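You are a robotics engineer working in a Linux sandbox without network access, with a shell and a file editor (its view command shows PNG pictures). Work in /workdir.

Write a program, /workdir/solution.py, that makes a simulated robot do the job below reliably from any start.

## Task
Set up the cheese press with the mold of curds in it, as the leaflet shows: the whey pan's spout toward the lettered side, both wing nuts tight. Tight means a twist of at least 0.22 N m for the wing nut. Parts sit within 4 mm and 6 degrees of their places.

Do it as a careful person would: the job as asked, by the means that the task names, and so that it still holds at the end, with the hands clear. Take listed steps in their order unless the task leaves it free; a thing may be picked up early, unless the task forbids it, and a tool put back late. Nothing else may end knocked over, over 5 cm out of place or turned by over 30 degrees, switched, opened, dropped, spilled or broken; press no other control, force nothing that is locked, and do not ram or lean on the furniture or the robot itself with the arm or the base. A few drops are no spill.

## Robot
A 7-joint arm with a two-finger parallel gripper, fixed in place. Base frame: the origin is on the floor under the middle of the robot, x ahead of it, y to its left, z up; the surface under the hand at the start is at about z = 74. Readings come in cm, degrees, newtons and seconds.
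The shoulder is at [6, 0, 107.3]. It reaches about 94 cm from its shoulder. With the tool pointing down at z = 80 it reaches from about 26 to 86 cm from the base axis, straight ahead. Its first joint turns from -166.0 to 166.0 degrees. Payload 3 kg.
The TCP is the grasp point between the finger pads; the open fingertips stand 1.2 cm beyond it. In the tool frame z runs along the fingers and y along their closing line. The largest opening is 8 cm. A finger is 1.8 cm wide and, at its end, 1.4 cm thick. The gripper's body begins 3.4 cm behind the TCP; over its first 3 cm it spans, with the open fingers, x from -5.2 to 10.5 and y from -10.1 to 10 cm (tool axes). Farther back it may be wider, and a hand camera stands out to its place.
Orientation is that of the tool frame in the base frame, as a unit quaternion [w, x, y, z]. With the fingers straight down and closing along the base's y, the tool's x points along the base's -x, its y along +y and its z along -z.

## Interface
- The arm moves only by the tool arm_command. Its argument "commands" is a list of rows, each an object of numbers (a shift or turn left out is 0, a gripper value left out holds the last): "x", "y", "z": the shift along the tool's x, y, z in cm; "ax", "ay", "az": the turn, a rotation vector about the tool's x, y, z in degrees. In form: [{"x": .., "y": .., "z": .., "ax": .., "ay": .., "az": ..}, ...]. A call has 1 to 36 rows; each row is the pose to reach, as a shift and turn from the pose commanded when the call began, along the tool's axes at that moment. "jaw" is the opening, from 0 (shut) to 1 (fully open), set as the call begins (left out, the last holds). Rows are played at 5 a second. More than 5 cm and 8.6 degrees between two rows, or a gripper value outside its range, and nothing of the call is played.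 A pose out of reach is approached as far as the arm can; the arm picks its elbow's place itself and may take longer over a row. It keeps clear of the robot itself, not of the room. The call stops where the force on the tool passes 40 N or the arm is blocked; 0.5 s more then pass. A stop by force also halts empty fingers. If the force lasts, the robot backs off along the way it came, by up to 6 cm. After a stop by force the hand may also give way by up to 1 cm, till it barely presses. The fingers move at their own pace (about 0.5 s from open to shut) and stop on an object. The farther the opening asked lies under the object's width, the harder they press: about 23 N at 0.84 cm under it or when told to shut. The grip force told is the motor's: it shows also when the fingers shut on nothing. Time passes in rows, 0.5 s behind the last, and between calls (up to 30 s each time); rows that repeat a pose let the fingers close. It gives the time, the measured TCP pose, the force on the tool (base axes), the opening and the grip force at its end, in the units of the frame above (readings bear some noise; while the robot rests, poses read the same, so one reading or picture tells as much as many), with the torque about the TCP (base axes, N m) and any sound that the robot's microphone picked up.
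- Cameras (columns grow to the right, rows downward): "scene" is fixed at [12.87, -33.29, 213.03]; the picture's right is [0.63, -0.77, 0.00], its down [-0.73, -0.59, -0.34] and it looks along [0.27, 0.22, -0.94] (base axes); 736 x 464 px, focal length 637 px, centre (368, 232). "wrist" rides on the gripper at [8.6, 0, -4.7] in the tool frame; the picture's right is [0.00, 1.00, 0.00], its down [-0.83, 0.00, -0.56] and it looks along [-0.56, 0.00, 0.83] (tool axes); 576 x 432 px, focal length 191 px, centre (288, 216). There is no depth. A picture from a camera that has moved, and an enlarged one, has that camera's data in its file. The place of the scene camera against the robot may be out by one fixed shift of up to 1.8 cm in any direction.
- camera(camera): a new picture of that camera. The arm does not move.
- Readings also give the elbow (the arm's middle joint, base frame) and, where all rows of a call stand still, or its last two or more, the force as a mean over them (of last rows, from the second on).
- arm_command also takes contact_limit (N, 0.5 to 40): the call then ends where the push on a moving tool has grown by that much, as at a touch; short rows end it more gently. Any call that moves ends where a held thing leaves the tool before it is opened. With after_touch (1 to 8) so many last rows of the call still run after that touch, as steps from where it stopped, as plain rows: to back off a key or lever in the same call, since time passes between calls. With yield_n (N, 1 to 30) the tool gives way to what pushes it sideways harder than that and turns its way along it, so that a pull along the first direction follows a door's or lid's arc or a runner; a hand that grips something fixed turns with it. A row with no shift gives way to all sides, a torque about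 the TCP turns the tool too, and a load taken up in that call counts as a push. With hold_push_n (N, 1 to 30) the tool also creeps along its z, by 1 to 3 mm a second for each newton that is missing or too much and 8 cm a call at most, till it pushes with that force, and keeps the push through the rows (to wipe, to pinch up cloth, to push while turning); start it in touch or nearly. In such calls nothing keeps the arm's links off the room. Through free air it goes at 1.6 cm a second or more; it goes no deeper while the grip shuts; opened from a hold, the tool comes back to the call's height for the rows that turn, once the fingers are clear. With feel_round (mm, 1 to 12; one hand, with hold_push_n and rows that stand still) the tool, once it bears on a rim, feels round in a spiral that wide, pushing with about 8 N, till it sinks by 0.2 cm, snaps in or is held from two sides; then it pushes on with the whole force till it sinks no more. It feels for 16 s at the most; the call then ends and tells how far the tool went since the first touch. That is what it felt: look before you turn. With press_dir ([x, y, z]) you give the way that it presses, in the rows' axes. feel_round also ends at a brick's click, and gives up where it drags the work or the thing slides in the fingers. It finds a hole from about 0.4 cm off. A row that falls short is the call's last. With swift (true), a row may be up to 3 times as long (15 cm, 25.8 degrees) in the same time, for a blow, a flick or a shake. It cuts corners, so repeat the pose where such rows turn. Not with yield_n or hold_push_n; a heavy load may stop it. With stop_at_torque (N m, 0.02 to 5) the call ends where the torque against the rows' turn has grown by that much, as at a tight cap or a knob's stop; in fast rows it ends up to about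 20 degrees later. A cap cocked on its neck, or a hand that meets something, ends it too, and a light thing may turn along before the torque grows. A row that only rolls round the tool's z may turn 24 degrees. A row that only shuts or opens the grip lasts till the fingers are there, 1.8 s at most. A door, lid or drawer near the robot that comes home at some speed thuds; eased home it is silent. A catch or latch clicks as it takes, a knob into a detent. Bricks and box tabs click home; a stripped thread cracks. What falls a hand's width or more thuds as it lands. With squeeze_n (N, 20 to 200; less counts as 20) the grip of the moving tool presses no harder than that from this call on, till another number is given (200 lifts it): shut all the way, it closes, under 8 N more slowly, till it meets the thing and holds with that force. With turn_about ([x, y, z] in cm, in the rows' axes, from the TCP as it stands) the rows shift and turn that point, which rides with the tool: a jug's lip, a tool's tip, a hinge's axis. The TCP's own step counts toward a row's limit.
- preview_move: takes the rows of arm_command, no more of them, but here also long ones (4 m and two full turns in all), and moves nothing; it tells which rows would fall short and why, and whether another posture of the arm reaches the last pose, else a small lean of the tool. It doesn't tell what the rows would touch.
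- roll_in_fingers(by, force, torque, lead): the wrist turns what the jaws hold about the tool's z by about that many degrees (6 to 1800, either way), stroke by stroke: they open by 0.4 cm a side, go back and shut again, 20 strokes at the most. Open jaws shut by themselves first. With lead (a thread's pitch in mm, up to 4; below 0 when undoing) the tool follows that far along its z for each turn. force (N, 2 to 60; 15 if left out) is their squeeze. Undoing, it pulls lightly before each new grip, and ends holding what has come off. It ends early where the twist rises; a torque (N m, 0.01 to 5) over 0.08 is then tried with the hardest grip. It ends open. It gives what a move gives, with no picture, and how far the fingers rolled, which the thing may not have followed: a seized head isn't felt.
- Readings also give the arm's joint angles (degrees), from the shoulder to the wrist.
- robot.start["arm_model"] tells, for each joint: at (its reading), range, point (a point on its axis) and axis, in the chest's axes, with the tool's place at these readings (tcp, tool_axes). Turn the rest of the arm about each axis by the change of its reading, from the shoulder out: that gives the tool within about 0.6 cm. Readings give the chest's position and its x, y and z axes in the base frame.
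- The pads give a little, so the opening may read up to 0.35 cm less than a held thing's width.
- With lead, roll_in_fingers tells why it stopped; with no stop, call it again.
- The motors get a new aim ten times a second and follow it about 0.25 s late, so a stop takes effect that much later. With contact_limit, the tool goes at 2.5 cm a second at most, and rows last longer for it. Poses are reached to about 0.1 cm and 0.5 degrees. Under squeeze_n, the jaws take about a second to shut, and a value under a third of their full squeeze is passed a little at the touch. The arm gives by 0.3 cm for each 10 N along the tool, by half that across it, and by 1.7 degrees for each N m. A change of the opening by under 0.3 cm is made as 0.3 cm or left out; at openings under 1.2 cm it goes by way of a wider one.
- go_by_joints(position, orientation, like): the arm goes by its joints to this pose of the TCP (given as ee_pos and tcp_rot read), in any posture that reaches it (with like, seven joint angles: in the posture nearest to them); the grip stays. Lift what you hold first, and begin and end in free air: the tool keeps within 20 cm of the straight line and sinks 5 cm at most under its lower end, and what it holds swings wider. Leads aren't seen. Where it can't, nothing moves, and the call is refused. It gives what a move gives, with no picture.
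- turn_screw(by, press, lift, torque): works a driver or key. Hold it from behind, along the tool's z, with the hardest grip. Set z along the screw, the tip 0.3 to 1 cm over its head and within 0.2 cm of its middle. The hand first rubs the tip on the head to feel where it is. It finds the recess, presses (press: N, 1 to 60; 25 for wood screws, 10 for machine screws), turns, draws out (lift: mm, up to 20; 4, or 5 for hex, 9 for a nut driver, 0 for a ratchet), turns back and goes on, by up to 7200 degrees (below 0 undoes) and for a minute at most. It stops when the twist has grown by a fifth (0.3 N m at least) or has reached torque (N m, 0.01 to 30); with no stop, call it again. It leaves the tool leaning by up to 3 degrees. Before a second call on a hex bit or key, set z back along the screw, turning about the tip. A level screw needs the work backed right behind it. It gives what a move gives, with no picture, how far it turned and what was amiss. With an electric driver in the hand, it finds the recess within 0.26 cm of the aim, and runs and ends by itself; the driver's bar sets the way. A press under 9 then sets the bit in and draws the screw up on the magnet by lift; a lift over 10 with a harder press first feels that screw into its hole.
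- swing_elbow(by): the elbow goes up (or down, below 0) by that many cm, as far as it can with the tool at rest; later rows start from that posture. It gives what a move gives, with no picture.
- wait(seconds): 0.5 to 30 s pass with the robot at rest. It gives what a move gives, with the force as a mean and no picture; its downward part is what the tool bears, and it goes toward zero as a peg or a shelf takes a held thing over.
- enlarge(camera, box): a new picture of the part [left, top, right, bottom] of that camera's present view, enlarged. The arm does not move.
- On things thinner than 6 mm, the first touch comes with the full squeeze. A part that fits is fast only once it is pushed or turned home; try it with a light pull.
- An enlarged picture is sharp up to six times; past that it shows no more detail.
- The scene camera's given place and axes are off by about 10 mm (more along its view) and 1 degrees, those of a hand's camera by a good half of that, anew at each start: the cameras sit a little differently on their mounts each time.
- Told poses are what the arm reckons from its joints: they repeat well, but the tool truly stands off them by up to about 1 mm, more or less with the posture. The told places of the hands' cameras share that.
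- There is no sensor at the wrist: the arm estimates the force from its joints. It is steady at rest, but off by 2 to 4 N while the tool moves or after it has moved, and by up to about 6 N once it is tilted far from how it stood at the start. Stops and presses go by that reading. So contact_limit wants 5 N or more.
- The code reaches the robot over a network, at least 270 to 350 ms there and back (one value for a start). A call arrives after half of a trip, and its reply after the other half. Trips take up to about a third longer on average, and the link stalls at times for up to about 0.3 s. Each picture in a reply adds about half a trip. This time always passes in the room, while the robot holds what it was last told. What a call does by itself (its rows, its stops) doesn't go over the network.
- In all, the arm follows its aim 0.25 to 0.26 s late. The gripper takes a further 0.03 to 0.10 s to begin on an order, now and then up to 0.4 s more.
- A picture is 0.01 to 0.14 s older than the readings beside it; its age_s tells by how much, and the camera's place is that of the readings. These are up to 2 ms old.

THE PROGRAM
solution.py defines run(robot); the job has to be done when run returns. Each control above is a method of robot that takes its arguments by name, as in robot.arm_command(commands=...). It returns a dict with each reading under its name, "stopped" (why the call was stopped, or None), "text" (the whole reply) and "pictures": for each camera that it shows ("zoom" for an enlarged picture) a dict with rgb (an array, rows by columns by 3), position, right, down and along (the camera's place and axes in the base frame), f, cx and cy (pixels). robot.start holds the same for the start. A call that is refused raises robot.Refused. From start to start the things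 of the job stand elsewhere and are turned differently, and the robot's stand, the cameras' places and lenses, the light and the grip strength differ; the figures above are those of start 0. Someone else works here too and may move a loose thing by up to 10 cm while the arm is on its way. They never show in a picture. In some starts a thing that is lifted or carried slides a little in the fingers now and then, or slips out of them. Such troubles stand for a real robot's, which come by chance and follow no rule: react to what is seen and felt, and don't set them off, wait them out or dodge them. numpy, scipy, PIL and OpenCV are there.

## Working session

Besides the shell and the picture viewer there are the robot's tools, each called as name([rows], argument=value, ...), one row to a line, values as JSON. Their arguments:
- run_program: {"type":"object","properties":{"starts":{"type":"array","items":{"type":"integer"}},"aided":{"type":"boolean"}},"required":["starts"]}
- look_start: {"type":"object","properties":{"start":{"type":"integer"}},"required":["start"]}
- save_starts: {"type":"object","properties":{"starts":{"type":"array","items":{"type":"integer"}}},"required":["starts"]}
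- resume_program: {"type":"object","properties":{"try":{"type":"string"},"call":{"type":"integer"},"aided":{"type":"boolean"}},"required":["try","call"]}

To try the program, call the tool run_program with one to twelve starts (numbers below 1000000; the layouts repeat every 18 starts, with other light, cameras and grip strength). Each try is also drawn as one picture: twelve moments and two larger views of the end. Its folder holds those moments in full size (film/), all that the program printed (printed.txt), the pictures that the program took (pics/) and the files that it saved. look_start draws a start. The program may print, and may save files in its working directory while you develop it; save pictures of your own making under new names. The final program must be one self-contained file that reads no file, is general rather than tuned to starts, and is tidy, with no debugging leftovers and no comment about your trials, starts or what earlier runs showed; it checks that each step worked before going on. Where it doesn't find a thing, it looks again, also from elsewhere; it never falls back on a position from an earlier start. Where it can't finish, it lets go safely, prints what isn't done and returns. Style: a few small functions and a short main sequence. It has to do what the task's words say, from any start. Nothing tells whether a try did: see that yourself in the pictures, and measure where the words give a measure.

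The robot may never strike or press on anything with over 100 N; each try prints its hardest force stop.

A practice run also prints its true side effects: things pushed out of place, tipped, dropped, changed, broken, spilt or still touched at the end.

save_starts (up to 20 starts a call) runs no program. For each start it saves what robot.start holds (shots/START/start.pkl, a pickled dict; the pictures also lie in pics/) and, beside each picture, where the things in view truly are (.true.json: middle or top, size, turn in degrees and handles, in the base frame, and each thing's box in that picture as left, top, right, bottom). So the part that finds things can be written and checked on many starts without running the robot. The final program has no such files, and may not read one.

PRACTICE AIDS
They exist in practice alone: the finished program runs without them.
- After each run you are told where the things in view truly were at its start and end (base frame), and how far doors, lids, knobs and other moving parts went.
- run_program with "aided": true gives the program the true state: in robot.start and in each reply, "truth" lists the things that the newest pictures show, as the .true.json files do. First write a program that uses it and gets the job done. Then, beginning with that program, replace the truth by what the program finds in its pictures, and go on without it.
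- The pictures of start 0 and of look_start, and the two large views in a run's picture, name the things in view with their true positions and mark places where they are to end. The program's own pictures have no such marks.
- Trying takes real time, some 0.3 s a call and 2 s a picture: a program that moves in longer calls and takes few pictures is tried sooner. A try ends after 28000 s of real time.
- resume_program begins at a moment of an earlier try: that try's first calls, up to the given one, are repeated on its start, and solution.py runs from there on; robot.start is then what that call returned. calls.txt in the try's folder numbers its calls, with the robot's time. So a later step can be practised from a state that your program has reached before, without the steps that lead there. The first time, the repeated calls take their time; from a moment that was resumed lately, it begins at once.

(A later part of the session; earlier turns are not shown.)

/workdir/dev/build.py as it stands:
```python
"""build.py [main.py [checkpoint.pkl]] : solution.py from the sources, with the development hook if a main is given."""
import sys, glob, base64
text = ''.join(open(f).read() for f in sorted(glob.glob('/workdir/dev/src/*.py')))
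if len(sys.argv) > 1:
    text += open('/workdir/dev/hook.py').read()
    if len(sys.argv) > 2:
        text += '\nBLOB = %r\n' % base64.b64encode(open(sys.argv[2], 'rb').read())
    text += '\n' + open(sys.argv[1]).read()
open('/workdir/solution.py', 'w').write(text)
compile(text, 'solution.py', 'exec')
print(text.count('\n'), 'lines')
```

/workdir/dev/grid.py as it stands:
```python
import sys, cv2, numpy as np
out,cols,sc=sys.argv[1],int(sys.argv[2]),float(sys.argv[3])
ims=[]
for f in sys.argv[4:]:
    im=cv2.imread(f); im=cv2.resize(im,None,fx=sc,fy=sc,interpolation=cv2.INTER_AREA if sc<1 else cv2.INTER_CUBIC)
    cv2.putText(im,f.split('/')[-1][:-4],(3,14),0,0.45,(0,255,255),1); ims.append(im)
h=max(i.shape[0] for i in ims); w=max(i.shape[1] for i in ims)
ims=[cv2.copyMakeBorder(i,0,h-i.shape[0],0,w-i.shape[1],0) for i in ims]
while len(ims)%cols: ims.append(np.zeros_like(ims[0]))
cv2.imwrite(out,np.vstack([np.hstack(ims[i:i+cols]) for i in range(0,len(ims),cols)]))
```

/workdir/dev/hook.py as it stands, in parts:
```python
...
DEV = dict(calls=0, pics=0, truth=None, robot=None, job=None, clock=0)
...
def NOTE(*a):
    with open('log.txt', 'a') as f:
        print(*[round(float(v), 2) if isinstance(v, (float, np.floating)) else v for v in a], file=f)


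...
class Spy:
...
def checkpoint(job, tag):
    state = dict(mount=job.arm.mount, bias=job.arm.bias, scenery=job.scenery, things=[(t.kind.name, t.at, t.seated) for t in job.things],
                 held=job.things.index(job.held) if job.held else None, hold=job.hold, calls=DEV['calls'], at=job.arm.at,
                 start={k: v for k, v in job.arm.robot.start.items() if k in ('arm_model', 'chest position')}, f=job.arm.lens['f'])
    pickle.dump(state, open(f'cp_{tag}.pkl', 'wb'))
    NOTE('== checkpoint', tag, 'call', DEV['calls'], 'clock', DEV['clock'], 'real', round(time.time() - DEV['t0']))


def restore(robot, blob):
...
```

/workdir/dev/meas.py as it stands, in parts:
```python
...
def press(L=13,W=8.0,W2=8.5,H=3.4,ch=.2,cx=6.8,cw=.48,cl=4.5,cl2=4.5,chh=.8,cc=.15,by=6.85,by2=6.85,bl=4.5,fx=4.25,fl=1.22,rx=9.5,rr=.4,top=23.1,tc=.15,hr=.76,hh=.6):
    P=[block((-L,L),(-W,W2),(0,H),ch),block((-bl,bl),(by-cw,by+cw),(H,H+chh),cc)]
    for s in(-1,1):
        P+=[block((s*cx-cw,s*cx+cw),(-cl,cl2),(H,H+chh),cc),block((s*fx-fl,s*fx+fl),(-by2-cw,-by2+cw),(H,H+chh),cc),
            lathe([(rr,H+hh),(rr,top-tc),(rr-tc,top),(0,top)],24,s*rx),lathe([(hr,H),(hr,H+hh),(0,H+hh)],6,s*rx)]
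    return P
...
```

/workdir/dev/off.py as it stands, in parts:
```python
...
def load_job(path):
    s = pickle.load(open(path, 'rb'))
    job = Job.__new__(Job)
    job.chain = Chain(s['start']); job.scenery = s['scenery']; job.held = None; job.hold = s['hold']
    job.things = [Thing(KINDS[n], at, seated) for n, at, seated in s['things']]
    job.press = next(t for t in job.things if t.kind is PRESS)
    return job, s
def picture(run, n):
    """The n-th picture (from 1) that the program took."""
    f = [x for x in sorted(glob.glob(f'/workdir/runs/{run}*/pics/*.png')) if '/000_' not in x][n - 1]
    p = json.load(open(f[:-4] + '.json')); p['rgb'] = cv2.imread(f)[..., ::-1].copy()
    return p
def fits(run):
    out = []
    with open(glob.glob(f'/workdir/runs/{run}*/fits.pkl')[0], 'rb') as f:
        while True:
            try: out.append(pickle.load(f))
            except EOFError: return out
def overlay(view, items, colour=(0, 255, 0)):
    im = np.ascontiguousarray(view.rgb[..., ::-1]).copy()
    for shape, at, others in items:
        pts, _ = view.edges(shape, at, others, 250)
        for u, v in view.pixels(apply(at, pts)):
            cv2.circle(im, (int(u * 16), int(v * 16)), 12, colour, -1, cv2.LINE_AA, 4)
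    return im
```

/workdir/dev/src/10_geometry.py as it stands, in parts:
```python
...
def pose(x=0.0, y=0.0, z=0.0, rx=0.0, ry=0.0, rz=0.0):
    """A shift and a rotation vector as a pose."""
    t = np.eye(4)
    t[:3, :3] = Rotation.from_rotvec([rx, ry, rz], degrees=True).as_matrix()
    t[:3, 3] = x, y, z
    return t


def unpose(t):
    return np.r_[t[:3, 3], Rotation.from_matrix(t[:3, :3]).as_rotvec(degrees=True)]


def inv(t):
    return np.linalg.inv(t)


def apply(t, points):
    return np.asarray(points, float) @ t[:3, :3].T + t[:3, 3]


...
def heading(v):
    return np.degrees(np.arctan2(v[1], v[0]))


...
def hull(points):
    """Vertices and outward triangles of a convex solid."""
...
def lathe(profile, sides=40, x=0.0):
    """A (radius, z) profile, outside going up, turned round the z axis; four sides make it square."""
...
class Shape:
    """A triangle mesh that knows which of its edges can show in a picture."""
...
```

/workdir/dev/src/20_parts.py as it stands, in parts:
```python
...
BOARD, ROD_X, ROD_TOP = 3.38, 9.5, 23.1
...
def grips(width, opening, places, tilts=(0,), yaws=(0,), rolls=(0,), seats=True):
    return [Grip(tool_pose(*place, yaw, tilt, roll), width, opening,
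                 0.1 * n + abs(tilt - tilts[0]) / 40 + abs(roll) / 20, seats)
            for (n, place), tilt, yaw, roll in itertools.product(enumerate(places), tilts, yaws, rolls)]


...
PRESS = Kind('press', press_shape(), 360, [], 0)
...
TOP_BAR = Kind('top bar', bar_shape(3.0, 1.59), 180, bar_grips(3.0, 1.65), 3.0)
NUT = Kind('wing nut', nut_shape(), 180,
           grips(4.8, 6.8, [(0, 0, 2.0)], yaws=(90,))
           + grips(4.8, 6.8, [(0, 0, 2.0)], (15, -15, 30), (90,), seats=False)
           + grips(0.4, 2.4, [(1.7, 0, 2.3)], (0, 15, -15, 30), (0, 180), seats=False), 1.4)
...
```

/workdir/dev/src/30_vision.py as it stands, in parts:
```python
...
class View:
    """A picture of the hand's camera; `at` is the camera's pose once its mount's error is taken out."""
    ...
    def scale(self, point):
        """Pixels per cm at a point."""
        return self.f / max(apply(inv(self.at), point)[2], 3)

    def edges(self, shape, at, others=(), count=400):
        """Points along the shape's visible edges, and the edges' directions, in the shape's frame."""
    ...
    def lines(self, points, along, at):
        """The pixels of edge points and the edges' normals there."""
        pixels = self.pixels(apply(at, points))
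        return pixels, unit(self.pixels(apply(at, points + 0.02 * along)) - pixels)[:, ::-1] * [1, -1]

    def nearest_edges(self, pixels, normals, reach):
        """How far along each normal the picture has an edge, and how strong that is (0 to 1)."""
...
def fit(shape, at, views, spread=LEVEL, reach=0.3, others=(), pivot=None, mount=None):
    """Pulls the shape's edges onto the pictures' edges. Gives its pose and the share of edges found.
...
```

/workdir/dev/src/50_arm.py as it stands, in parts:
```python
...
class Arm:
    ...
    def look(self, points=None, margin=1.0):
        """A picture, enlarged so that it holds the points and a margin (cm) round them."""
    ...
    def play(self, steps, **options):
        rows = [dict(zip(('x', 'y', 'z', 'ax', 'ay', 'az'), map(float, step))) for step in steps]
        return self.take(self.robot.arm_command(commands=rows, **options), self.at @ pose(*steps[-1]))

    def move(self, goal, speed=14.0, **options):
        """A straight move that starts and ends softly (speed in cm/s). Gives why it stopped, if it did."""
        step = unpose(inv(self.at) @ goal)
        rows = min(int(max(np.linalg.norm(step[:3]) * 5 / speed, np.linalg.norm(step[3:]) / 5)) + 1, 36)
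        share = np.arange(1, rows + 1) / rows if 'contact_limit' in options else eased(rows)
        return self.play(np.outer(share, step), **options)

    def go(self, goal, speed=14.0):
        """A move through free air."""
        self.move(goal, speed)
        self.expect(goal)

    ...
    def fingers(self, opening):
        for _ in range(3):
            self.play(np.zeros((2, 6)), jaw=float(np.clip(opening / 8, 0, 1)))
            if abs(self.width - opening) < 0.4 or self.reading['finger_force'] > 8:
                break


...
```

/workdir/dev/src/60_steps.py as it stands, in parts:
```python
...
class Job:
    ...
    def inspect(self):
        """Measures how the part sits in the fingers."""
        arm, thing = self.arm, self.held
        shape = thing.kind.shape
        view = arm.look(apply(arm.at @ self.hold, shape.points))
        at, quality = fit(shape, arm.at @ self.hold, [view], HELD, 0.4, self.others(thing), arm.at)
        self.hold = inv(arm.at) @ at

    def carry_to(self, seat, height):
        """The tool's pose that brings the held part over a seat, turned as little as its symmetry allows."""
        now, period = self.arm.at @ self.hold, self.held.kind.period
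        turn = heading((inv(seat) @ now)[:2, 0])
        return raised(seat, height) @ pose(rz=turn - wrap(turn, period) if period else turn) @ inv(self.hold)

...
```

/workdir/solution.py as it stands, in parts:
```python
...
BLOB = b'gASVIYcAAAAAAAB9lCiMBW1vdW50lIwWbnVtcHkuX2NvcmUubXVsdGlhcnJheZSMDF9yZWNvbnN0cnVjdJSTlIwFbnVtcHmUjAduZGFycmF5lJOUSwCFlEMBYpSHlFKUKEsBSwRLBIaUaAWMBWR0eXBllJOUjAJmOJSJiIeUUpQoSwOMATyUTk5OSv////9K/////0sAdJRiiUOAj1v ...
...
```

```bash
cd /workdir; R=runs/016_start0; cut -c1-330 $R/log.txt;  python3 dev/grid.py dev/a.png 4 0.65 $(ls $R/pics/*zoom.png | head -12)
```

```text
   #1 336s wai 0  {'seconds': 0.5} -> [46.89 13.56 99.79] F [-0.4 -1.1 -0.1] M [ 0.12 -0.14  0.11] w 4.67 22.9 18  
   #3 337s arm 1 [-0.03 -0.01  0.25  0.1   0.08 -0.01]  -> [46.9  13.58 99.58] F [-0.8 -0.4 -0.5] M [ 0.02 -0.13  0.12] w 4.67 23.0 18  
   #4 340s arm 9 [ 0.    0.01  1.7  -0.   -0.    0.  ] {'contact_limit': 5} -> [47.06 13.53 98.47] F [-0.4 -0.8 -0.6] M [ 0.08 -0.1   0.11] w 4.67 23.3 [ 17 -12   2 146   0  47  18] stopped in row 7: TOUCH; the commanded pose now lies on the  
  NUT [([47.3, 4.0, 85.5], [74.0, 97.1], -90.0, 0), ([47.1, 4.0, 95.0], [94.2, 95.8], -90.0, 0), ([47.0, 13.5, 97.7], [96.5, 98.9], 91.0, 0)] tool [47.01 13.4  98.54]
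   #6 342s arm 4 [ 0.  0.  0.  0.  0. 60.] {'hold_push_n': 3, 'stop_at_torque': 0.3} -> [47.04 13.5  98.44] F [ 1.3 -2.7  1.9] M [-0.12 -0.04  0.1 ] w 4.67 23.2 77  
  NUT [([47.3, 4.0, 85.5], [74.0, 97.1], -90.0, 0), ([47.1, 4.0, 95.0], [94.2, 95.8], -90.0, 0), ([47.0, 13.5, 97.7], [96.5, 98.9], 31.0, 0)] tool [46.97 13.4  98.49]
   #8 344s arm 4 [ 0.  0.  0.  0.  0. 60.] {'hold_push_n': 3, 'stop_at_torque': 0.3} -> [ 47.08  14.15 100.18] F [-1.2 -1.1  0.7] M [ 0.06 -0.05  0.04] w 0.0 18.7 120 stopped in row 4: the held thing left the tool; the commande 
  NUT [([47.2, 4.5, 85.5], [74.0, 97.1], -89.0, 0), ([46.9, 4.5, 95.0], [94.2, 95.8], -89.0, 0), ([46.8, 14.0, 97.7], [96.5, 98.9], -23.0, 0)] tool [ 47.06  14.06 100.13]
   #10 346s arm 4 [ 0.  0.  0.  0.  0. 60.] {'hold_push_n': 3, 'stop_at_torque': 0.3} -> [47.12 14.44 99.68] F [-1.6  8.9  3.6] M [ 0.   -0.04  0.06] w 0.0 17.3 120  ['out of reach, approached as far as the arm can: row 3 (row 3: joint 7 at its end (1 is at the shoulder); short by 0.0 cm and 11.0 degrees)']
  NUT [([47.2, 4.5, 85.5], [74.0, 97.1], -90.0, 0), ([46.9, 4.4, 95.0], [94.2, 95.8], -89.0, 0), ([46.9, 14.0, 97.7], [96.5, 98.9], -31.0, 0)] tool [47.07 14.31 99.71]
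   #12 348s arm 2 [0. 0. 0. 0. 0. 0.] {'jaw': 0.88} -> [47.15 14.83 99.67] F [-1.  -1.4 -1.2] M [ 0.12 -0.11 -0.03] w 3.29 0.1 119 stopped in row 1: the force on the tool passed its limit at  
   #13 350s arm 2 [0. 0. 0. 0. 0. 0.] {'jaw': 0.88} -> [47.12 15.37 99.93] F [-3.7 11.   3.1] M [-0.01 -0.29  0.21] w 6.74 0.1 119  
  NUT [([48.7, 3.0, 85.5], [74.0, 97.1], -95.0, 0), ([48.6, 2.9, 95.0], [94.2, 95.8], -95.0, 0), ([49.3, 12.5, 97.7], [96.4, 98.9], -70.0, 0)] tool [47.07 15.26 99.97]
   #15 353s arm 8 [   0.    0.    0.    0.    0. -180.]  -> [47.15 14.96 99.77] F [-0.4 -1.3  0.5] M [0.04 0.02 0.07] w 6.98 0.0 [-64 -64  74 140  63  80 -54]  
   #16 354s arm 2 [0. 0. 0. 0. 0. 0.] {'jaw': 0.0} -> [47.11 14.95 99.78] F [-1.5 -1.3  0.2] M [-0.05 -0.12  0.2 ] w 0.0 17.8 -54  
  NUT [([50.1, 4.0, 85.5], [74.0, 97.1], -89.0, 0), ([49.9, 4.1, 95.0], [94.2, 95.8], -89.0, 0), ([49.7, 13.5, 97.7], [96.5, 98.9], -57.0, 0)] tool [47.08 14.8  99.85]
   #18 356s arm 4 [ 0.  0.  0.  0.  0. 60.] {'hold_push_n': 3, 'stop_at_torque': 0.3} -> [47.1  15.1  99.37] F [-0.8  2.2 -0.5] M [0.15 0.17 0.06] w 0.0 17.9 5  
  NUT [([50.1, 4.0, 85.5], [74.0, 97.1], -89.0, 0), ([49.9, 4.1, 95.0], [94.2, 95.8], -89.0, 0), ([49.7, 13.5, 97.7], [96.5, 98.9], -57.0, 0)] tool [47.03 14.96 99.44]
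   #20 359s arm 4 [ 0.  0.  0.  0.  0. 60.] {'hold_push_n': 3, 'stop_at_torque': 0.3} -> [47.18 14.96 99.23] F [-1.1  0.2  0.9] M [ 0.02 -0.14  0.06] w 0.0 17.4 63  
  NUT [([50.3, 4.1, 85.5], [74.0, 97.1], -90.0, 0), ([50.1, 4.2, 95.0], [94.2, 95.8], -91.0, 0), ([50.2, 13.6, 97.7], [96.5, 98.9], -6.0, 0)] tool [47.13 14.85 99.27]
   #22 361s arm 4 [ 0.  0.  0.  0.  0. 60.] {'hold_push_n': 3, 'stop_at_torque': 0.3} -> [47.19 14.88 98.79] F [-0.5 -1.4 -0.6] M [ 0.03  0.02 -0.01] w 0.0 17.4 120  ['out of reach, approached as far as the arm can: row 4 (row 4: joint 7 at its end (1 is at the shoulder); short by 0.0 cm and 2.0 degrees)']
  NUT [([50.3, 4.1, 85.5], [74.0, 97.1], -90.0, 0), ([50.1, 4.2, 95.0], [94.2, 95.8], -91.0, 0), ([50.2, 13.6, 97.7], [96.5, 98.9], 7.0, 0)] tool [47.12 14.94 98.84]
   #24 363s arm 2 [0. 0. 0. 0. 0. 0.] {'jaw': 0.88} -> [47.14 15.04 98.91] F [-0.8 -0.8 -0.6] M [ 0.04 -0.1  -0.1 ] w 7.03 0.1 118  
  NUT [([50.3, 4.1, 85.5], [74.0, 97.1], -90.0, 0), ([50.1, 4.2, 95.0], [94.2, 95.8], -91.0, 0), ([50.2, 13.6, 97.7], [96.5, 98.9], 99.0, 0)] tool [47.1  14.93 98.93]
   #26 366s arm 8 [   0.    0.    0.    0.    0. -180.]  -> [47.18 15.   98.91] F [-1.5 -1.8 -0.1] M [ 0.1  -0.1  -0.05] w 7.02 0.1 [-63 -62  75 141  63  77 -55]  
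   #27 368s arm 2 [0. 0. 0. 0. 0. 0.] {'jaw': 0.0} -> [47.15 15.   98.91] F [-0.9 -1.4  0.1] M [ 0.05 -0.09 -0.01] w 0.0 17.6 -54  
  NUT [([50.3, 4.1, 85.5], [74.0, 97.1], -90.0, 0), ([50.1, 4.2, 95.0], [94.2, 95.8], -91.0, 0), ([50.2, 13.6, 97.7], [96.5, 98.9], -81.0, 0)] tool [47.1  14.86 98.99]
   #29 370s arm 4 [ 0.  0.  0.  0.  0. 60.] {'hold_push_n': 3, 'stop_at_torque': 0.3} -> [47.14 14.92 98.46] F [ 0.4 -1.7  0.1] M [0.01 0.05 0.01] w 0.0 17.8 4  
  NUT [([50.3, 4.1, 85.5], [74.0, 97.1], -90.0, 0), ([50.1, 4.2, 95.0], [94.2, 95.8], -91.0, 0), ([50.2, 13.6, 97.7], [96.5, 98.9], -81.0, 0)] tool [47.13 14.85 98.51]
   #31 372s arm 4 [ 0.  0.  0.  0.  0. 60.] {'hold_push_n': 3, 'stop_at_torque': 0.3} -> [47.17 15.03 98.04] F [-0.9 -0.9 -1.1] M [ 0.08 -0.02  0.07] w 0.0 17.9 62  
  NUT [([50.3, 4.1, 85.5], [74.0, 97.1], -90.0, 0), ([50.1, 4.2, 95.0], [94.2, 95.8], -91.0, 0), ([50.2, 13.6, 97.7], [96.5, 98.9], -81.0, 0)] tool [47.12 14.94 98.05]
   #33 375s arm 4 [ 0.  0.  0.  0.  0. 60.] {'hold_push_n': 3, 'stop_at_torque': 0.3} -> [47.16 15.02 97.49] F [-0.7 -1.2 -1.5] M [ 0.03 -0.04  0.12] w 0.0 18.2 120  ['out of reach, approached as far as the arm can: row 4 (row 4: joint 7 at its end (1 is at the shoulder); short by 0.0 cm and 1.0 degrees)']
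  NUT [([50.3, 4.1, 85.5], [74.0, 97.1], -90.0, 0), ([50.1, 4.2, 95.0], [94.2, 95.8], -91.0, 0), ([50.2, 13.6, 97.7], [96.5, 98.9], -81.0, 0)] tool [47.14 14.97 97.48]
   #35 377s arm 2 [0. 0. 0. 0. 0. 0.] {'jaw': 0.88} -> [47.14 15.03 97.51] F [ 0.2 -1.1 -0.7] M [0.06 0.05 0.15] w 6.96 0.1 119  
  NUT [([50.3, 4.1, 85.5], [74.0, 97.1], -90.0, 0), ([50.2, 4.2, 95.0], [94.2, 95.8], -91.0, 0), ([50.2, 13.6, 97.7], [96.5, 98.9], 11.0, 0)] tool [47.11 14.94 97.56]
   #37 380s arm 8 [   0.    0.    0.    0.    0. -180.]  -> [47.15 15.03 97.52] F [-1.  -1.3  0.4] M [ 0.1  -0.11  0.06] w 6.96 0.1 [-64 -64  77 141  66  77 -56]  
   #38 381s arm 2 [0. 0. 0. 0. 0. 0.] {'jaw': 0.0} -> [47.17 15.   97.52] F [-0.5 -1.4 -0.3] M [ 0.08 -0.04  0.1 ] w 0.0 18.2 -56  
  NUT [([50.8, 4.8, 85.5], [74.0, 97.1], -86.0, 0), ([50.6, 4.7, 95.0], [94.2, 95.8], -86.0, 0), ([49.9, 14.2, 97.7], [96.5, 98.9], 143.0, 0)] tool [47.12 14.9  97.61]
```

View /workdir/dev/a.png

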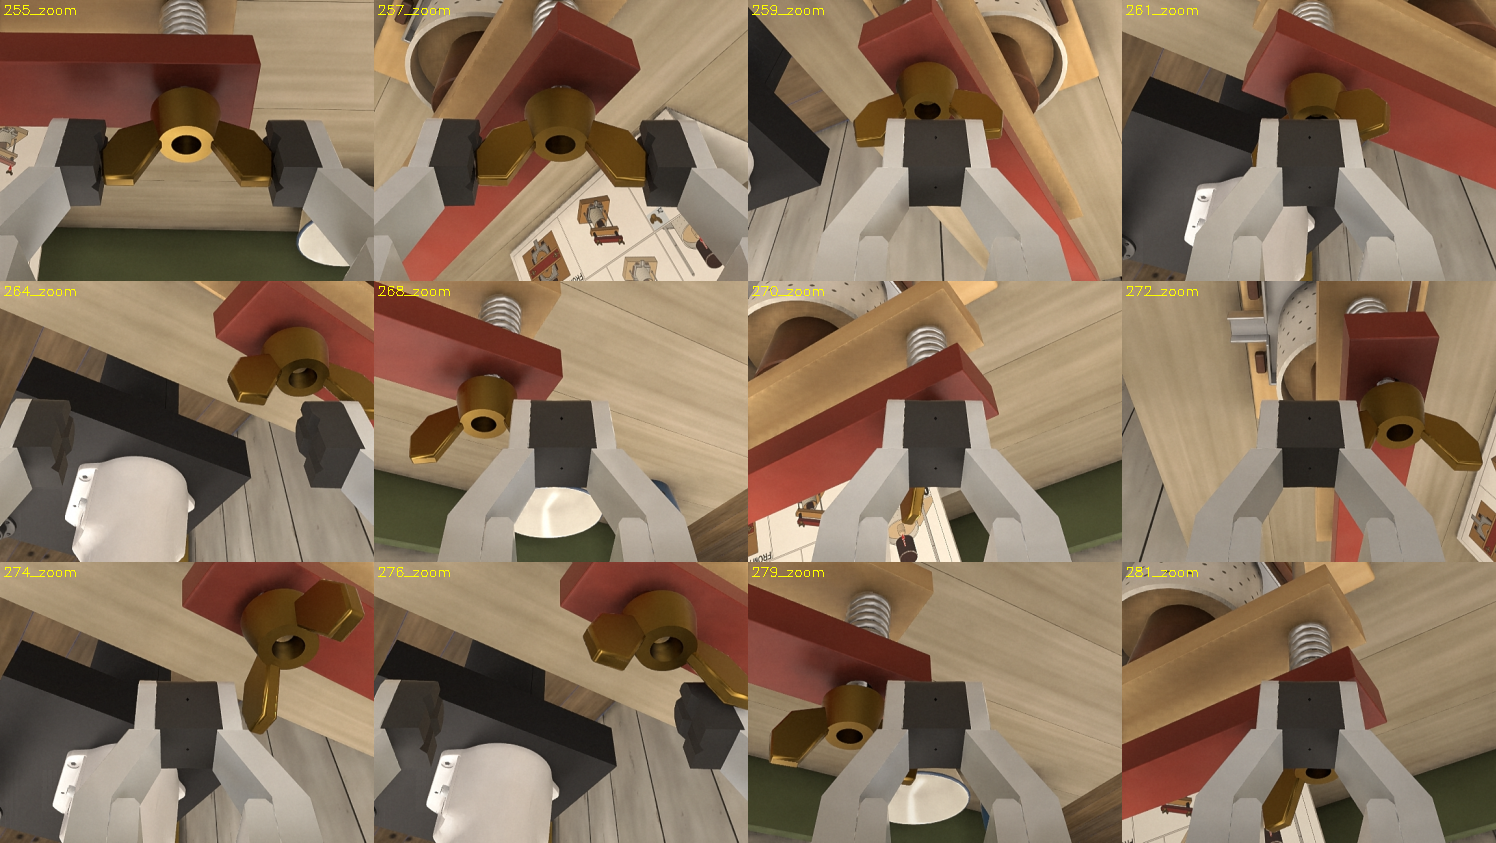

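```bash
cd /workdir; cat > dev/main4.py <<'E'
def run(robot):
    DEV['t0'] = time.time()
    robot = Spy(robot)
    job = restore(robot, BLOB); arm = job.arm; nut = job.held
    def nut_state(spread):
        v = arm.look(apply(nut.at, NUT.shape.points), 1)
        nut.at, q = fit(NUT.shape, nut.at, [v], np.array(spread), 0.3)
        NOTE('  NUT', [(t['centre'], t['foot_top_z'], t['yaw'], t['tilt']) for t in DEV['truth'] if t['name'] in ('wing nut', 'top bar', 'cheese press') and t['centre'][2] > 80], 'in tool', (inv(arm.at) @ nut.at)[:3, 3])
    try:
        seat = job.press.at @ pose(-ROD_X, 0, 21.8)
        arm.play([(0, 0, 0, 0, 0, -20 * (i + 1)) for i in range(8)])
        job.inspect()
        arm.go(job.carry_to(seat, 1.7))
        arm.move(job.carry_to(seat, 0), 1.0, contact_limit=5)
        for k in range(24):
            hold = job.hold if k == 0 else inv(arm.at) @ nut.at
            stop = arm.play([(0, 0, (0.1 if k == 0 else 0.06) * (i + 1) / 12, 0, 0, 15 * (i + 1)) for i in range(12)] + [(0, 0, 0.1 if k == 0 else 0.06, 0, 0, 180)] * 2, stop_at_torque=0.3)
            nut.at = arm.at @ hold
            nut_state([0.1, 0.1, 0.1, 0.3, 0.3, 3])
            if stop or arm.width < 4: break
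            arm.fingers(6.8)
            arm.play([(0, 0, 0, 0, 0, -22.5 * (i + 1)) for i in range(8)])
            nut_state([0.1, 0.1, 0.1, 0.3, 0.3, 3])
            level = pose(*nut.at[:3, 3], rz=heading(nut.at[:2, 0]))
            arm.go(min((level @ pose(rz=t) @ NUT.grips[0].at for t in (0, 180)), key=lambda g: np.abs(g - arm.at).sum()))
            arm.fingers(0)
            if arm.width < 4: break
        checkpoint(job, 'tight')
    except Exception:
        NOTE(traceback.format_exc())
        print(traceback.format_exc()[-300:])
E
python3 dev/build.py dev/main4.py runs/015_start0/cp_nut.pkl
```

```text
962 lines
```

resume_program(try="015_start0", call=209, aided=true)

```text
start 0: the program ran to its end; ended at 543 s after 120 calls; force stops 0; side effects: curd nut is still touched; picture: runs/017_start0/film.png
truly, at the start (base frame, cm): cheese press middle [47.3, 4.0, 85.5], turned -90.0 degrees; whey pan middle [39.8, 31.8, 75.0], turned 33.0 degrees; cheese mold middle [41.9, -18.3, 78.1], turned -29.0 degrees; follower disc middle [40.5, -40.3, 75.6], turned 78.0 degrees; pusher block middle [45.0, 49.0, 76.2], turned 13.0 degrees; pressure bar middle [54.6, 34.6, 74.9], turned -88.0 degrees; press spring middle [34.7, -7.1, 75.7], turned 166.0 degrees; press spring middle [59.7, -9.7, 75.7], turned -70.0 degrees; top bar middle [62.1, 27.2, 74.8], turned -97.0 degrees; wing nut middle [61.0, -21.9, 75.2], turned 139.0 degrees; wing nut middle [58.8, -32.3, 75.2], turned -102.0 degrees; leaflet middle [80.7, -20.7, 87.3], turned -88.0 degrees
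truly, at the end (base frame, cm): cheese press middle [47.2, 4.0, 85.5], turned -90.0 degrees; whey pan middle [45.3, 4.1, 78.4], turned -90.0 degrees; cheese mold middle [47.0, 4.0, 81.9], turned 58.0 degrees; follower disc middle [47.0, 4.0, 84.8], turned 132.0 degrees; pusher block middle [46.9, 4.0, 86.8], turned -30.0 degrees; pressure bar middle [47.0, 4.0, 90.0], turned -89.0 degrees; press spring middle [46.7, 13.5, 92.2], turned -164.0 degrees; press spring middle [47.1, -5.4, 93.0], turned -68.0 degrees; top bar middle [47.0, 4.1, 95.1], turned -89.0 degrees; wing nut middle [46.9, 13.5, 96.7], turned 94.0 degrees; wing nut middle [58.8, -32.3, 75.2], turned -102.0 degrees
```

```bash
cd /workdir; R=runs/017_start0; grep -E "arm 14|NUT|TOUCH|Error|fit" $R/log.txt | sed 's/{.stop_at_torque.: 0.3}//; s/moved.*//; s/\[ *0\. .*180\. *\]//' | cut -c1-230 | awk '/arm 14/{n=0} {n++} n<=3' | tail -75
```

```text
 fit p2 wing nut q 0.89 at [46.8  13.51 97.73] tilt 0.91 
   #6 343s arm 9 [ 0.02 -0.    1.7   0.    0.    0.  ] {'contact_limit': 5} -> [47.21 13.59 99.  ] F [-1.7 -0.7  0.9] M [-0.02 -0.15  0.07] w 4.67 23.1 [  37  -13  -18  146   -6   48 -158] stopped in row 5: TOUCH; the commanded po
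   #7 346s arm 14   -> [47.17 13.46 98.97] F [-1.8 -5.   3.2] M [-0.26  0.14  0.04] w 4.66 23.4 [ 16 -13   2 146   0  48  18]  
 fit p3 wing nut q 0.73 at [47.21 13.38 96.82] tilt 1.18 
  NUT [([47.3, 4.0, 85.5], [74.0, 97.1], -90.0, 0), ([47.1, 4.0, 95.0], [94.2, 95.8], -90.0, 0), ([47.1, 13.5, 98.2], [96.7, 99.6], 91.0, 5)] in tool [-0.1   0.03  2.2 ]
   #14 359s arm 14   -> [47.   13.51 98.46] F [-0.4  0.4  0.5] M [ 0.16 -0.03  0.04] w 4.67 22.6 [ 14 -13   5 147   2  46  17]  
 fit p5 wing nut q 0.89 at [47.12 13.4  96.4 ] tilt 1.02 
  NUT [([47.3, 4.0, 85.5], [74.0, 97.1], -90.0, 0), ([47.1, 4.0, 95.0], [94.2, 95.8], -90.0, 0), ([47.0, 13.5, 97.6], [96.4, 98.8], -89.0, 0)] in tool [-0.16 -0.    2.15]
   #21 373s arm 14   -> [47.02 13.5  98.3 ] F [3.3 1.3 0.1] M [0.37 0.04 0.13] w 4.67 23.2 [ 15 -12   3 147   1  46  17]  
 fit p7 wing nut q 0.89 at [47.07 13.39 96.34] tilt 1.13 
  NUT [([47.2, 4.0, 85.5], [74.0, 97.1], -90.0, 0), ([47.1, 4.0, 95.0], [94.2, 95.8], -90.0, 0), ([47.0, 13.5, 97.6], [96.4, 98.8], 90.0, 0)] in tool [-0.11 -0.01  2.05]
   #28 387s arm 14   -> [47.04 13.5  98.22] F [ 3.1 -0.6 -0.5] M [ 0.1  -0.29  0.12] w 4.67 23.0 [ 13 -12   5 147   2  46  17]  
 fit p9 wing nut q 0.88 at [47.09 13.41 96.27] tilt 0.98 
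  NUT [([47.2, 4.0, 85.5], [74.0, 97.1], -90.0, 0), ([47.1, 4.0, 95.0], [94.2, 95.8], -90.0, 0), ([47.0, 13.5, 97.5], [96.3, 98.7], -90.0, 0)] in tool [-0.08  0.    2.05]
   #35 398s arm 14   -> [47.01 13.49 98.17] F [ 4.6 -0.4 -0.9] M [-0.01  0.09  0.05] w 4.67 23.0 [ 12 -13   6 147   2  45  17]  
 fit p11 wing nut q 0.89 at [47.04 13.38 96.19] tilt 1.07 
  NUT [([47.2, 4.0, 85.5], [74.0, 97.1], -90.0, 0), ([47.1, 4.0, 95.0], [94.2, 95.8], -90.0, 0), ([47.0, 13.5, 97.5], [96.3, 98.7], 90.0, 0)] in tool [-0.07 -0.    2.08]
   #42 410s arm 14   -> [47.   13.52 98.09] F [3.9 0.3 0.1] M [-0.01 -0.02  0.12] w 4.67 23.3 [ 11 -12   8 147   2  45  18]  
 fit p13 wing nut q 0.88 at [47.07 13.38 96.12] tilt 0.93 
  NUT [([47.2, 4.0, 85.5], [74.0, 97.1], -90.0, 0), ([47.1, 4.0, 95.0], [94.2, 95.8], -90.0, 0), ([47.0, 13.5, 97.4], [96.2, 98.6], -91.0, 0)] in tool [-0.1   0.    2.05]
   #49 423s arm 14   -> [47.03 13.51 98.05] F [5.2 0.1 0.3] M [0.08 0.06 0.15] w 4.67 23.0 [ 10 -12   8 147   3  46  18]  
 fit p15 wing nut q 0.91 at [47.05 13.4  96.05] tilt 1.02 
  NUT [([47.2, 4.0, 85.5], [74.0, 97.1], -90.0, 0), ([47.1, 4.0, 95.0], [94.2, 95.8], -90.0, 0), ([46.9, 13.5, 97.3], [96.1, 98.5], 88.0, 0)] in tool [-0.07 -0.01  2.06]
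   #56 435s arm 14   -> [47.02 13.5  98.04] F [ 4.1 -1.5  0.7] M [ 0.1  -0.19  0.01] w 4.67 22.9 [  9 -12   9 147   3  45  18]  
 fit p17 wing nut q 0.86 at [47.06 13.39 96.  ] tilt 0.85 
  NUT [([47.2, 4.0, 85.5], [74.0, 97.1], -90.0, 0), ([47.1, 4.0, 95.0], [94.2, 95.8], -90.0, 0), ([46.9, 13.5, 97.3], [96.1, 98.5], -92.0, 0)] in tool [-0.07  0.    2.11]
   #63 446s arm 14   -> [46.99 13.52 97.95] F [ 1.6 -2.3 -1. ] M [-0.03  0.04  0.07] w 4.67 23.0 [  9 -12  10 147   3  45  19]  
 fit p19 wing nut q 0.89 at [47.03 13.39 95.95] tilt 0.97 
  NUT [([47.2, 4.0, 85.5], [74.0, 97.1], -90.0, 0), ([47.1, 4.0, 95.0], [94.2, 95.8], -90.0, 0), ([46.9, 13.5, 97.2], [96.0, 98.4], 87.0, 0)] in tool [-0.08  0.    2.07]
   #70 458s arm 14   -> [46.99 13.49 97.9 ] F [ 3.3 -0.4 -1.2] M [0.   0.06 0.04] w 4.67 22.9 [  9 -12  10 147   3  45  19]  
 fit p21 wing nut q 0.88 at [47.03 13.4  95.87] tilt 0.78 
  NUT [([47.2, 4.0, 85.5], [74.0, 97.1], -90.0, 0), ([47.1, 4.0, 95.0], [94.2, 95.8], -90.0, 0), ([46.9, 13.5, 97.1], [95.9, 98.3], -93.0, 0)] in tool [-0.09 -0.    2.08]
   #77 470s arm 14   -> [46.95 13.51 97.8 ] F [-0.7 -0.6  0.2] M [ 0.01 -0.07  0.14] w 4.67 23.7 [  8 -12  10 147   3  45  19]  
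 fit p23 wing nut q 0.88 at [47.02 13.42 95.81] tilt 0.93 
  NUT [([47.2, 4.0, 85.5], [74.0, 97.1], -90.0, 0), ([47.1, 4.0, 95.0], [94.2, 95.8], -90.0, 0), ([46.9, 13.5, 97.1], [95.9, 98.3], 87.0, 0)] in tool [-0.12 -0.    2.06]
   #84 481s arm 14   -> [46.94 13.49 97.83] F [ 0.4 -1.2 -0.5] M [0.09 0.06 0.09] w 4.67 23.9 [  8 -12  10 147   3  45  20]  
 fit p25 wing nut q 0.79 at [47.03 13.38 95.78] tilt 0.79 
  NUT [([47.2, 4.0, 85.5], [74.0, 97.1], -90.0, 0), ([47.1, 4.0, 95.0], [94.2, 95.8], -90.0, 0), ([46.9, 13.5, 97.0], [95.8, 98.2], -93.0, 0)] in tool [-0.12 -0.    2.13]
   #91 492s arm 14   -> [46.96 13.52 97.64] F [ 2.7  1.  -1.3] M [ 0.19 -0.1   0.04] w 4.67 23.0 [  8 -12  10 148   3  44  20]  
 fit p27 wing nut q 0.87 at [47.  13.4 95.7] tilt 0.91 
  NUT [([47.2, 4.0, 85.5], [74.0, 97.1], -90.0, 0), ([47.0, 4.1, 95.0], [94.1, 95.9], -89.0, 0), ([46.9, 13.5, 97.0], [95.8, 98.2], 86.0, 0)] in tool [-0.06 -0.01  2.01]
   #98 505s arm 14   -> [46.97 13.5  97.64] F [ 3.1 -1.1 -0.4] M [ 0.22 -0.16  0.1 ] w 4.67 23.1 [  8 -12  10 147   3  45  20]  
 fit p29 wing nut q 0.79 at [46.99 13.41 95.66] tilt 0.88 
  NUT [([47.2, 4.0, 85.5], [74.0, 97.1], -90.0, 0), ([47.0, 4.1, 95.0], [94.0, 96.0], -89.0, 1), ([46.9, 13.5, 96.9], [95.7, 98.1], -94.0, 0)] in tool [-0.04 -0.01  2.05]
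   #105 518s arm 14   -> [46.98 13.52 97.57] F [ 4.8 -2.  -0.9] M [ 0.01 -0.03 -0.02] w 4.67 22.5 [  8 -12  11 148   3  44  20]  
 fit p31 wing nut q 0.82 at [47.   13.42 95.58] tilt 0.93 
  NUT [([47.2, 4.0, 85.5], [74.0, 97.1], -90.0, 0), ([46.9, 4.1, 95.1], [93.9, 96.2], -89.0, 2), ([46.9, 13.5, 96.8], [95.6, 98.0], 86.0, 0)] in tool [-0.06 -0.01  2.07]
   #112 529s arm 14   -> [46.97 13.52 97.51] F [ 3.6 -1.2 -0.6] M [ 0.   -0.2  -0.01] w 4.67 23.9 [  8 -12  11 148   3  44  21]  
 fit p33 wing nut q 0.77 at [46.95 13.41 95.53] tilt 0.88 
  NUT [([47.2, 4.0, 85.5], [74.0, 97.1], -90.0, 0), ([46.9, 4.1, 95.1], [93.8, 96.3], -89.0, 2), ([46.9, 13.5, 96.8], [95.6, 98.0], -95.0, 0)] in tool [0.01 0.   2.05]
   #119 542s arm 14   -> [46.9  13.53 97.44] F [-0.6 -1.8 -0.4] M [ 0.03 -0.05  0.06] w 4.67 23.1 [  8 -12  10 148   3  44  12] stopped in row 13: the torque grew by the amount asked; the  
 fit p35 wing nut q 0.82 at [46.98 13.42 95.43] tilt 0.88 
  NUT [([47.2, 4.0, 85.5], [74.0, 97.1], -90.0, 0), ([47.0, 4.1, 95.1], [93.7, 96.5], -89.0, 3), ([46.9, 13.5, 96.7], [95.5, 97.9], 94.0, 0)] in tool [-0.11 -0.    2.09]
```

```bash
cd /workdir; cat > dev/t1.py <<'E'
exec(open('/workdir/dev/off.py').read())
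F=fits('015'); job,s=load_job('runs/015_start0/cp_nut.pkl')
def nutshape(p):
    r0,r1,h,hole,x1,x2,top,x3,z3,x4,z4,z5,t=p
    wing = [(0.7, h-0.02), (x1, top), (x2, top), (x3, z3), (x4, z4), (0.9, z5)]
    wings = [hull([(s * x, y, z) for x, z in wing for y in (-t, t)]) for s in (-1, 1)]
    return Shape(lathe([(hole, 0), (r0, 0), (r1, h), (hole, h), (hole, 0)], 32), *wings)
p=np.array([1.11,0.8,1.26,0.43,1.45,2.15,2.42,2.4,1.67,2.0,0.7,0.45,0.17])
data=[]
for run in '015','017':
  for f in [f for f in fits(run) if f['name']=='wing nut'][:(5 if run=='015' else 5)]:
    data.append([View(picture(run,f['n']),f['mount'],f['width']),f['at']])
for it in range(4):
    sh=nutshape(p)
    for d in data: d[1],q=fit(sh,d[1],[d[0]],np.array([.2,.2,.1,.2,.2,1]),0.15)
    def cost(p):
        sh=nutshape(p); tot=[]
        for v,at in data:
            pts,al=v.edges(sh,at,(),200); px,n=v.lines(pts,al,at); sc=v.scale(at[:3,3]); o,st=v.nearest_edges(px,n,0.12*sc)
            tot.append(np.mean(st*np.exp(-(o/sc/0.03)**2)))
        return np.mean(tot)
    best=cost(p)
    for k in range(len(p)):
        for dlt in (0.06,-0.06,0.02,-0.02):
            while True:
                p2=p.copy(); p2[k]+=dlt; c=cost(p2)
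                if c>best+1e-4: p,best=p2,c
                else: break
    print(best,p)
ims=[overlay(v,[(nutshape(p),at,())]) for v,at in (data[1],data[4])]
ims[1]=overlay(data[4][0],[(nutshape(p),data[4][1],()),(PRESS.shape,job.press.at,[(t.kind.shape,t.at) for t in job.things if t.kind is TOP_BAR])])
cv2.imwrite('dev/a.png',cv2.resize(np.hstack(ims),None,fx=1.5,fy=1.5,interpolation=cv2.INTER_CUBIC))
for v,at in data: print(unpose(inv(v.tool)@at@pose(rx=180))[:3], at[:3,3])
E
time python3 dev/t1.py
```

```text
Traceback (most recent call last):
  File "/workdir/dev/t1.py", line 22, in <module>
    best=cost(p)
  File "/workdir/dev/t1.py", line 19, in cost
    pts,al=v.edges(sh,at,(),200); px,n=v.lines(pts,al,at); sc=v.scale(at[:3,3]); o,st=v.nearest_edges(px,n,0.12*sc)
                                                                                      ~~~~~~~~~~~~~~~^^^^^^^^^^^^^^
  File "<string>", line 308, in nearest_edges
  File "<string>", line 308, in <genexpr>
  File "<string>", line 326, in sample
cv2.error: OpenCV(4.12.0) /io/opencv/modules/imgproc/src/imgwarp.cpp:1703: error: (-215:Assertion failed) !_map1.empty() in function 'remap'


real	0m1.579s
user	0m1.409s
sys	0m0.167s
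```

View /workdir/dev/a.png

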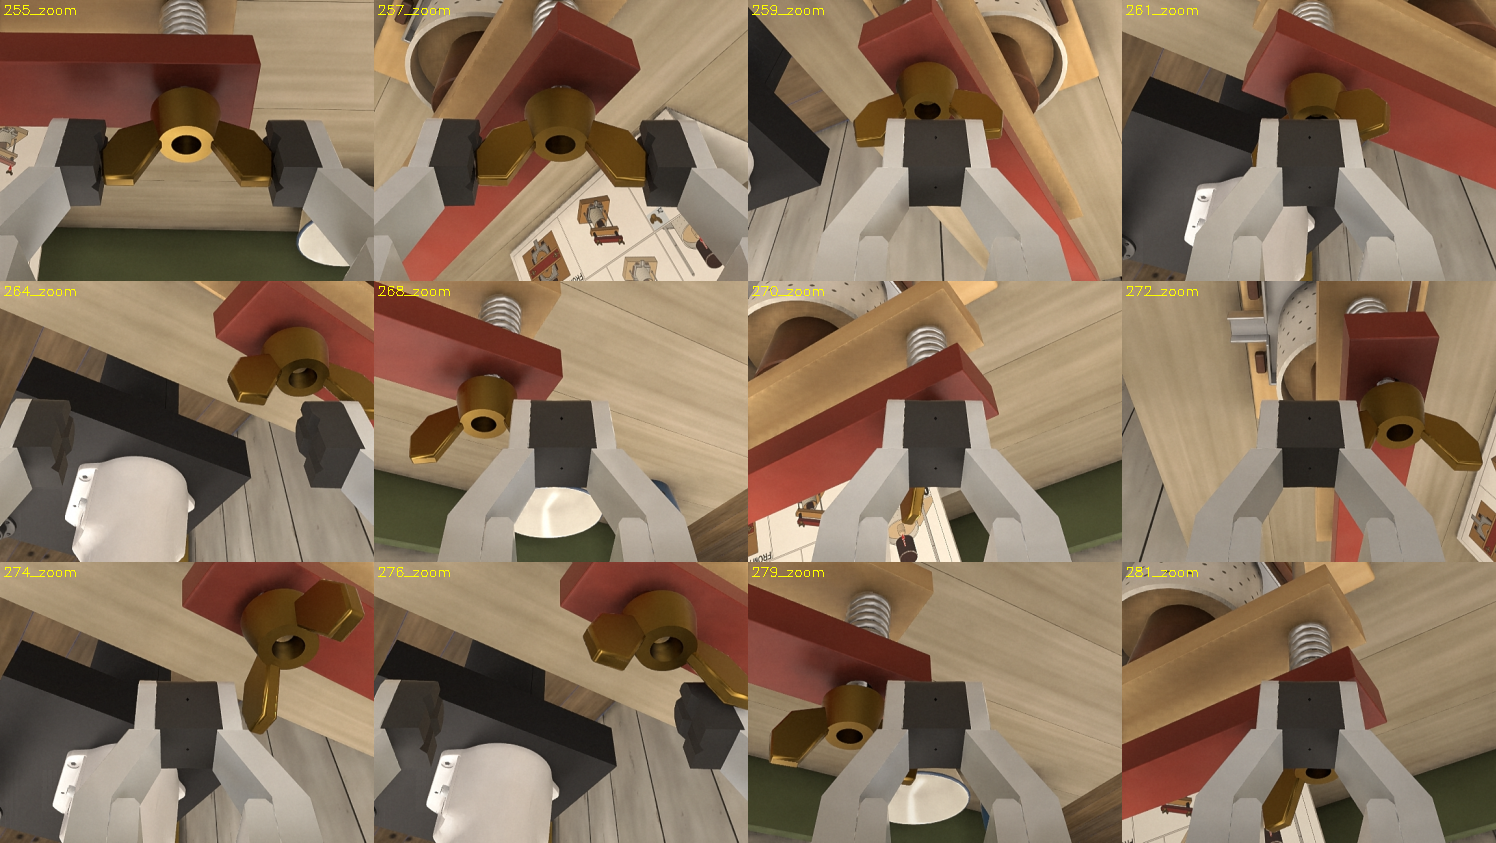

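```bash
cd /workdir; for r in 015 017; do ls runs/${r}_start0/pics/*.png | wc -l; ls runs/${r}_start0/pics/*.png | head -4; ls runs/${r}_start0/pics/*.png | tail -2; ls runs/${r}_start0/ov* | tail -1; done; grep -cE "enlarge|camera" runs/015_start0/calls.txt
```

```text
27
runs/015_start0/pics/151_zoom.png
runs/015_start0/pics/153_wrist.png
runs/015_start0/pics/158_zoom.png
runs/015_start0/pics/160_zoom.png
runs/015_start0/pics/245_zoom.png
runs/015_start0/pics/247_zoom.png
runs/015_start0/ov026_024_nut.jpg
35
runs/017_start0/pics/253_wrist.png
runs/017_start0/pics/255_zoom.png
runs/017_start0/pics/259_zoom.png
runs/017_start0/pics/263_zoom.png
runs/017_start0/pics/375_zoom.png
runs/017_start0/pics/380_zoom.png
runs/017_start0/ov035_034_nut.jpg
64
```

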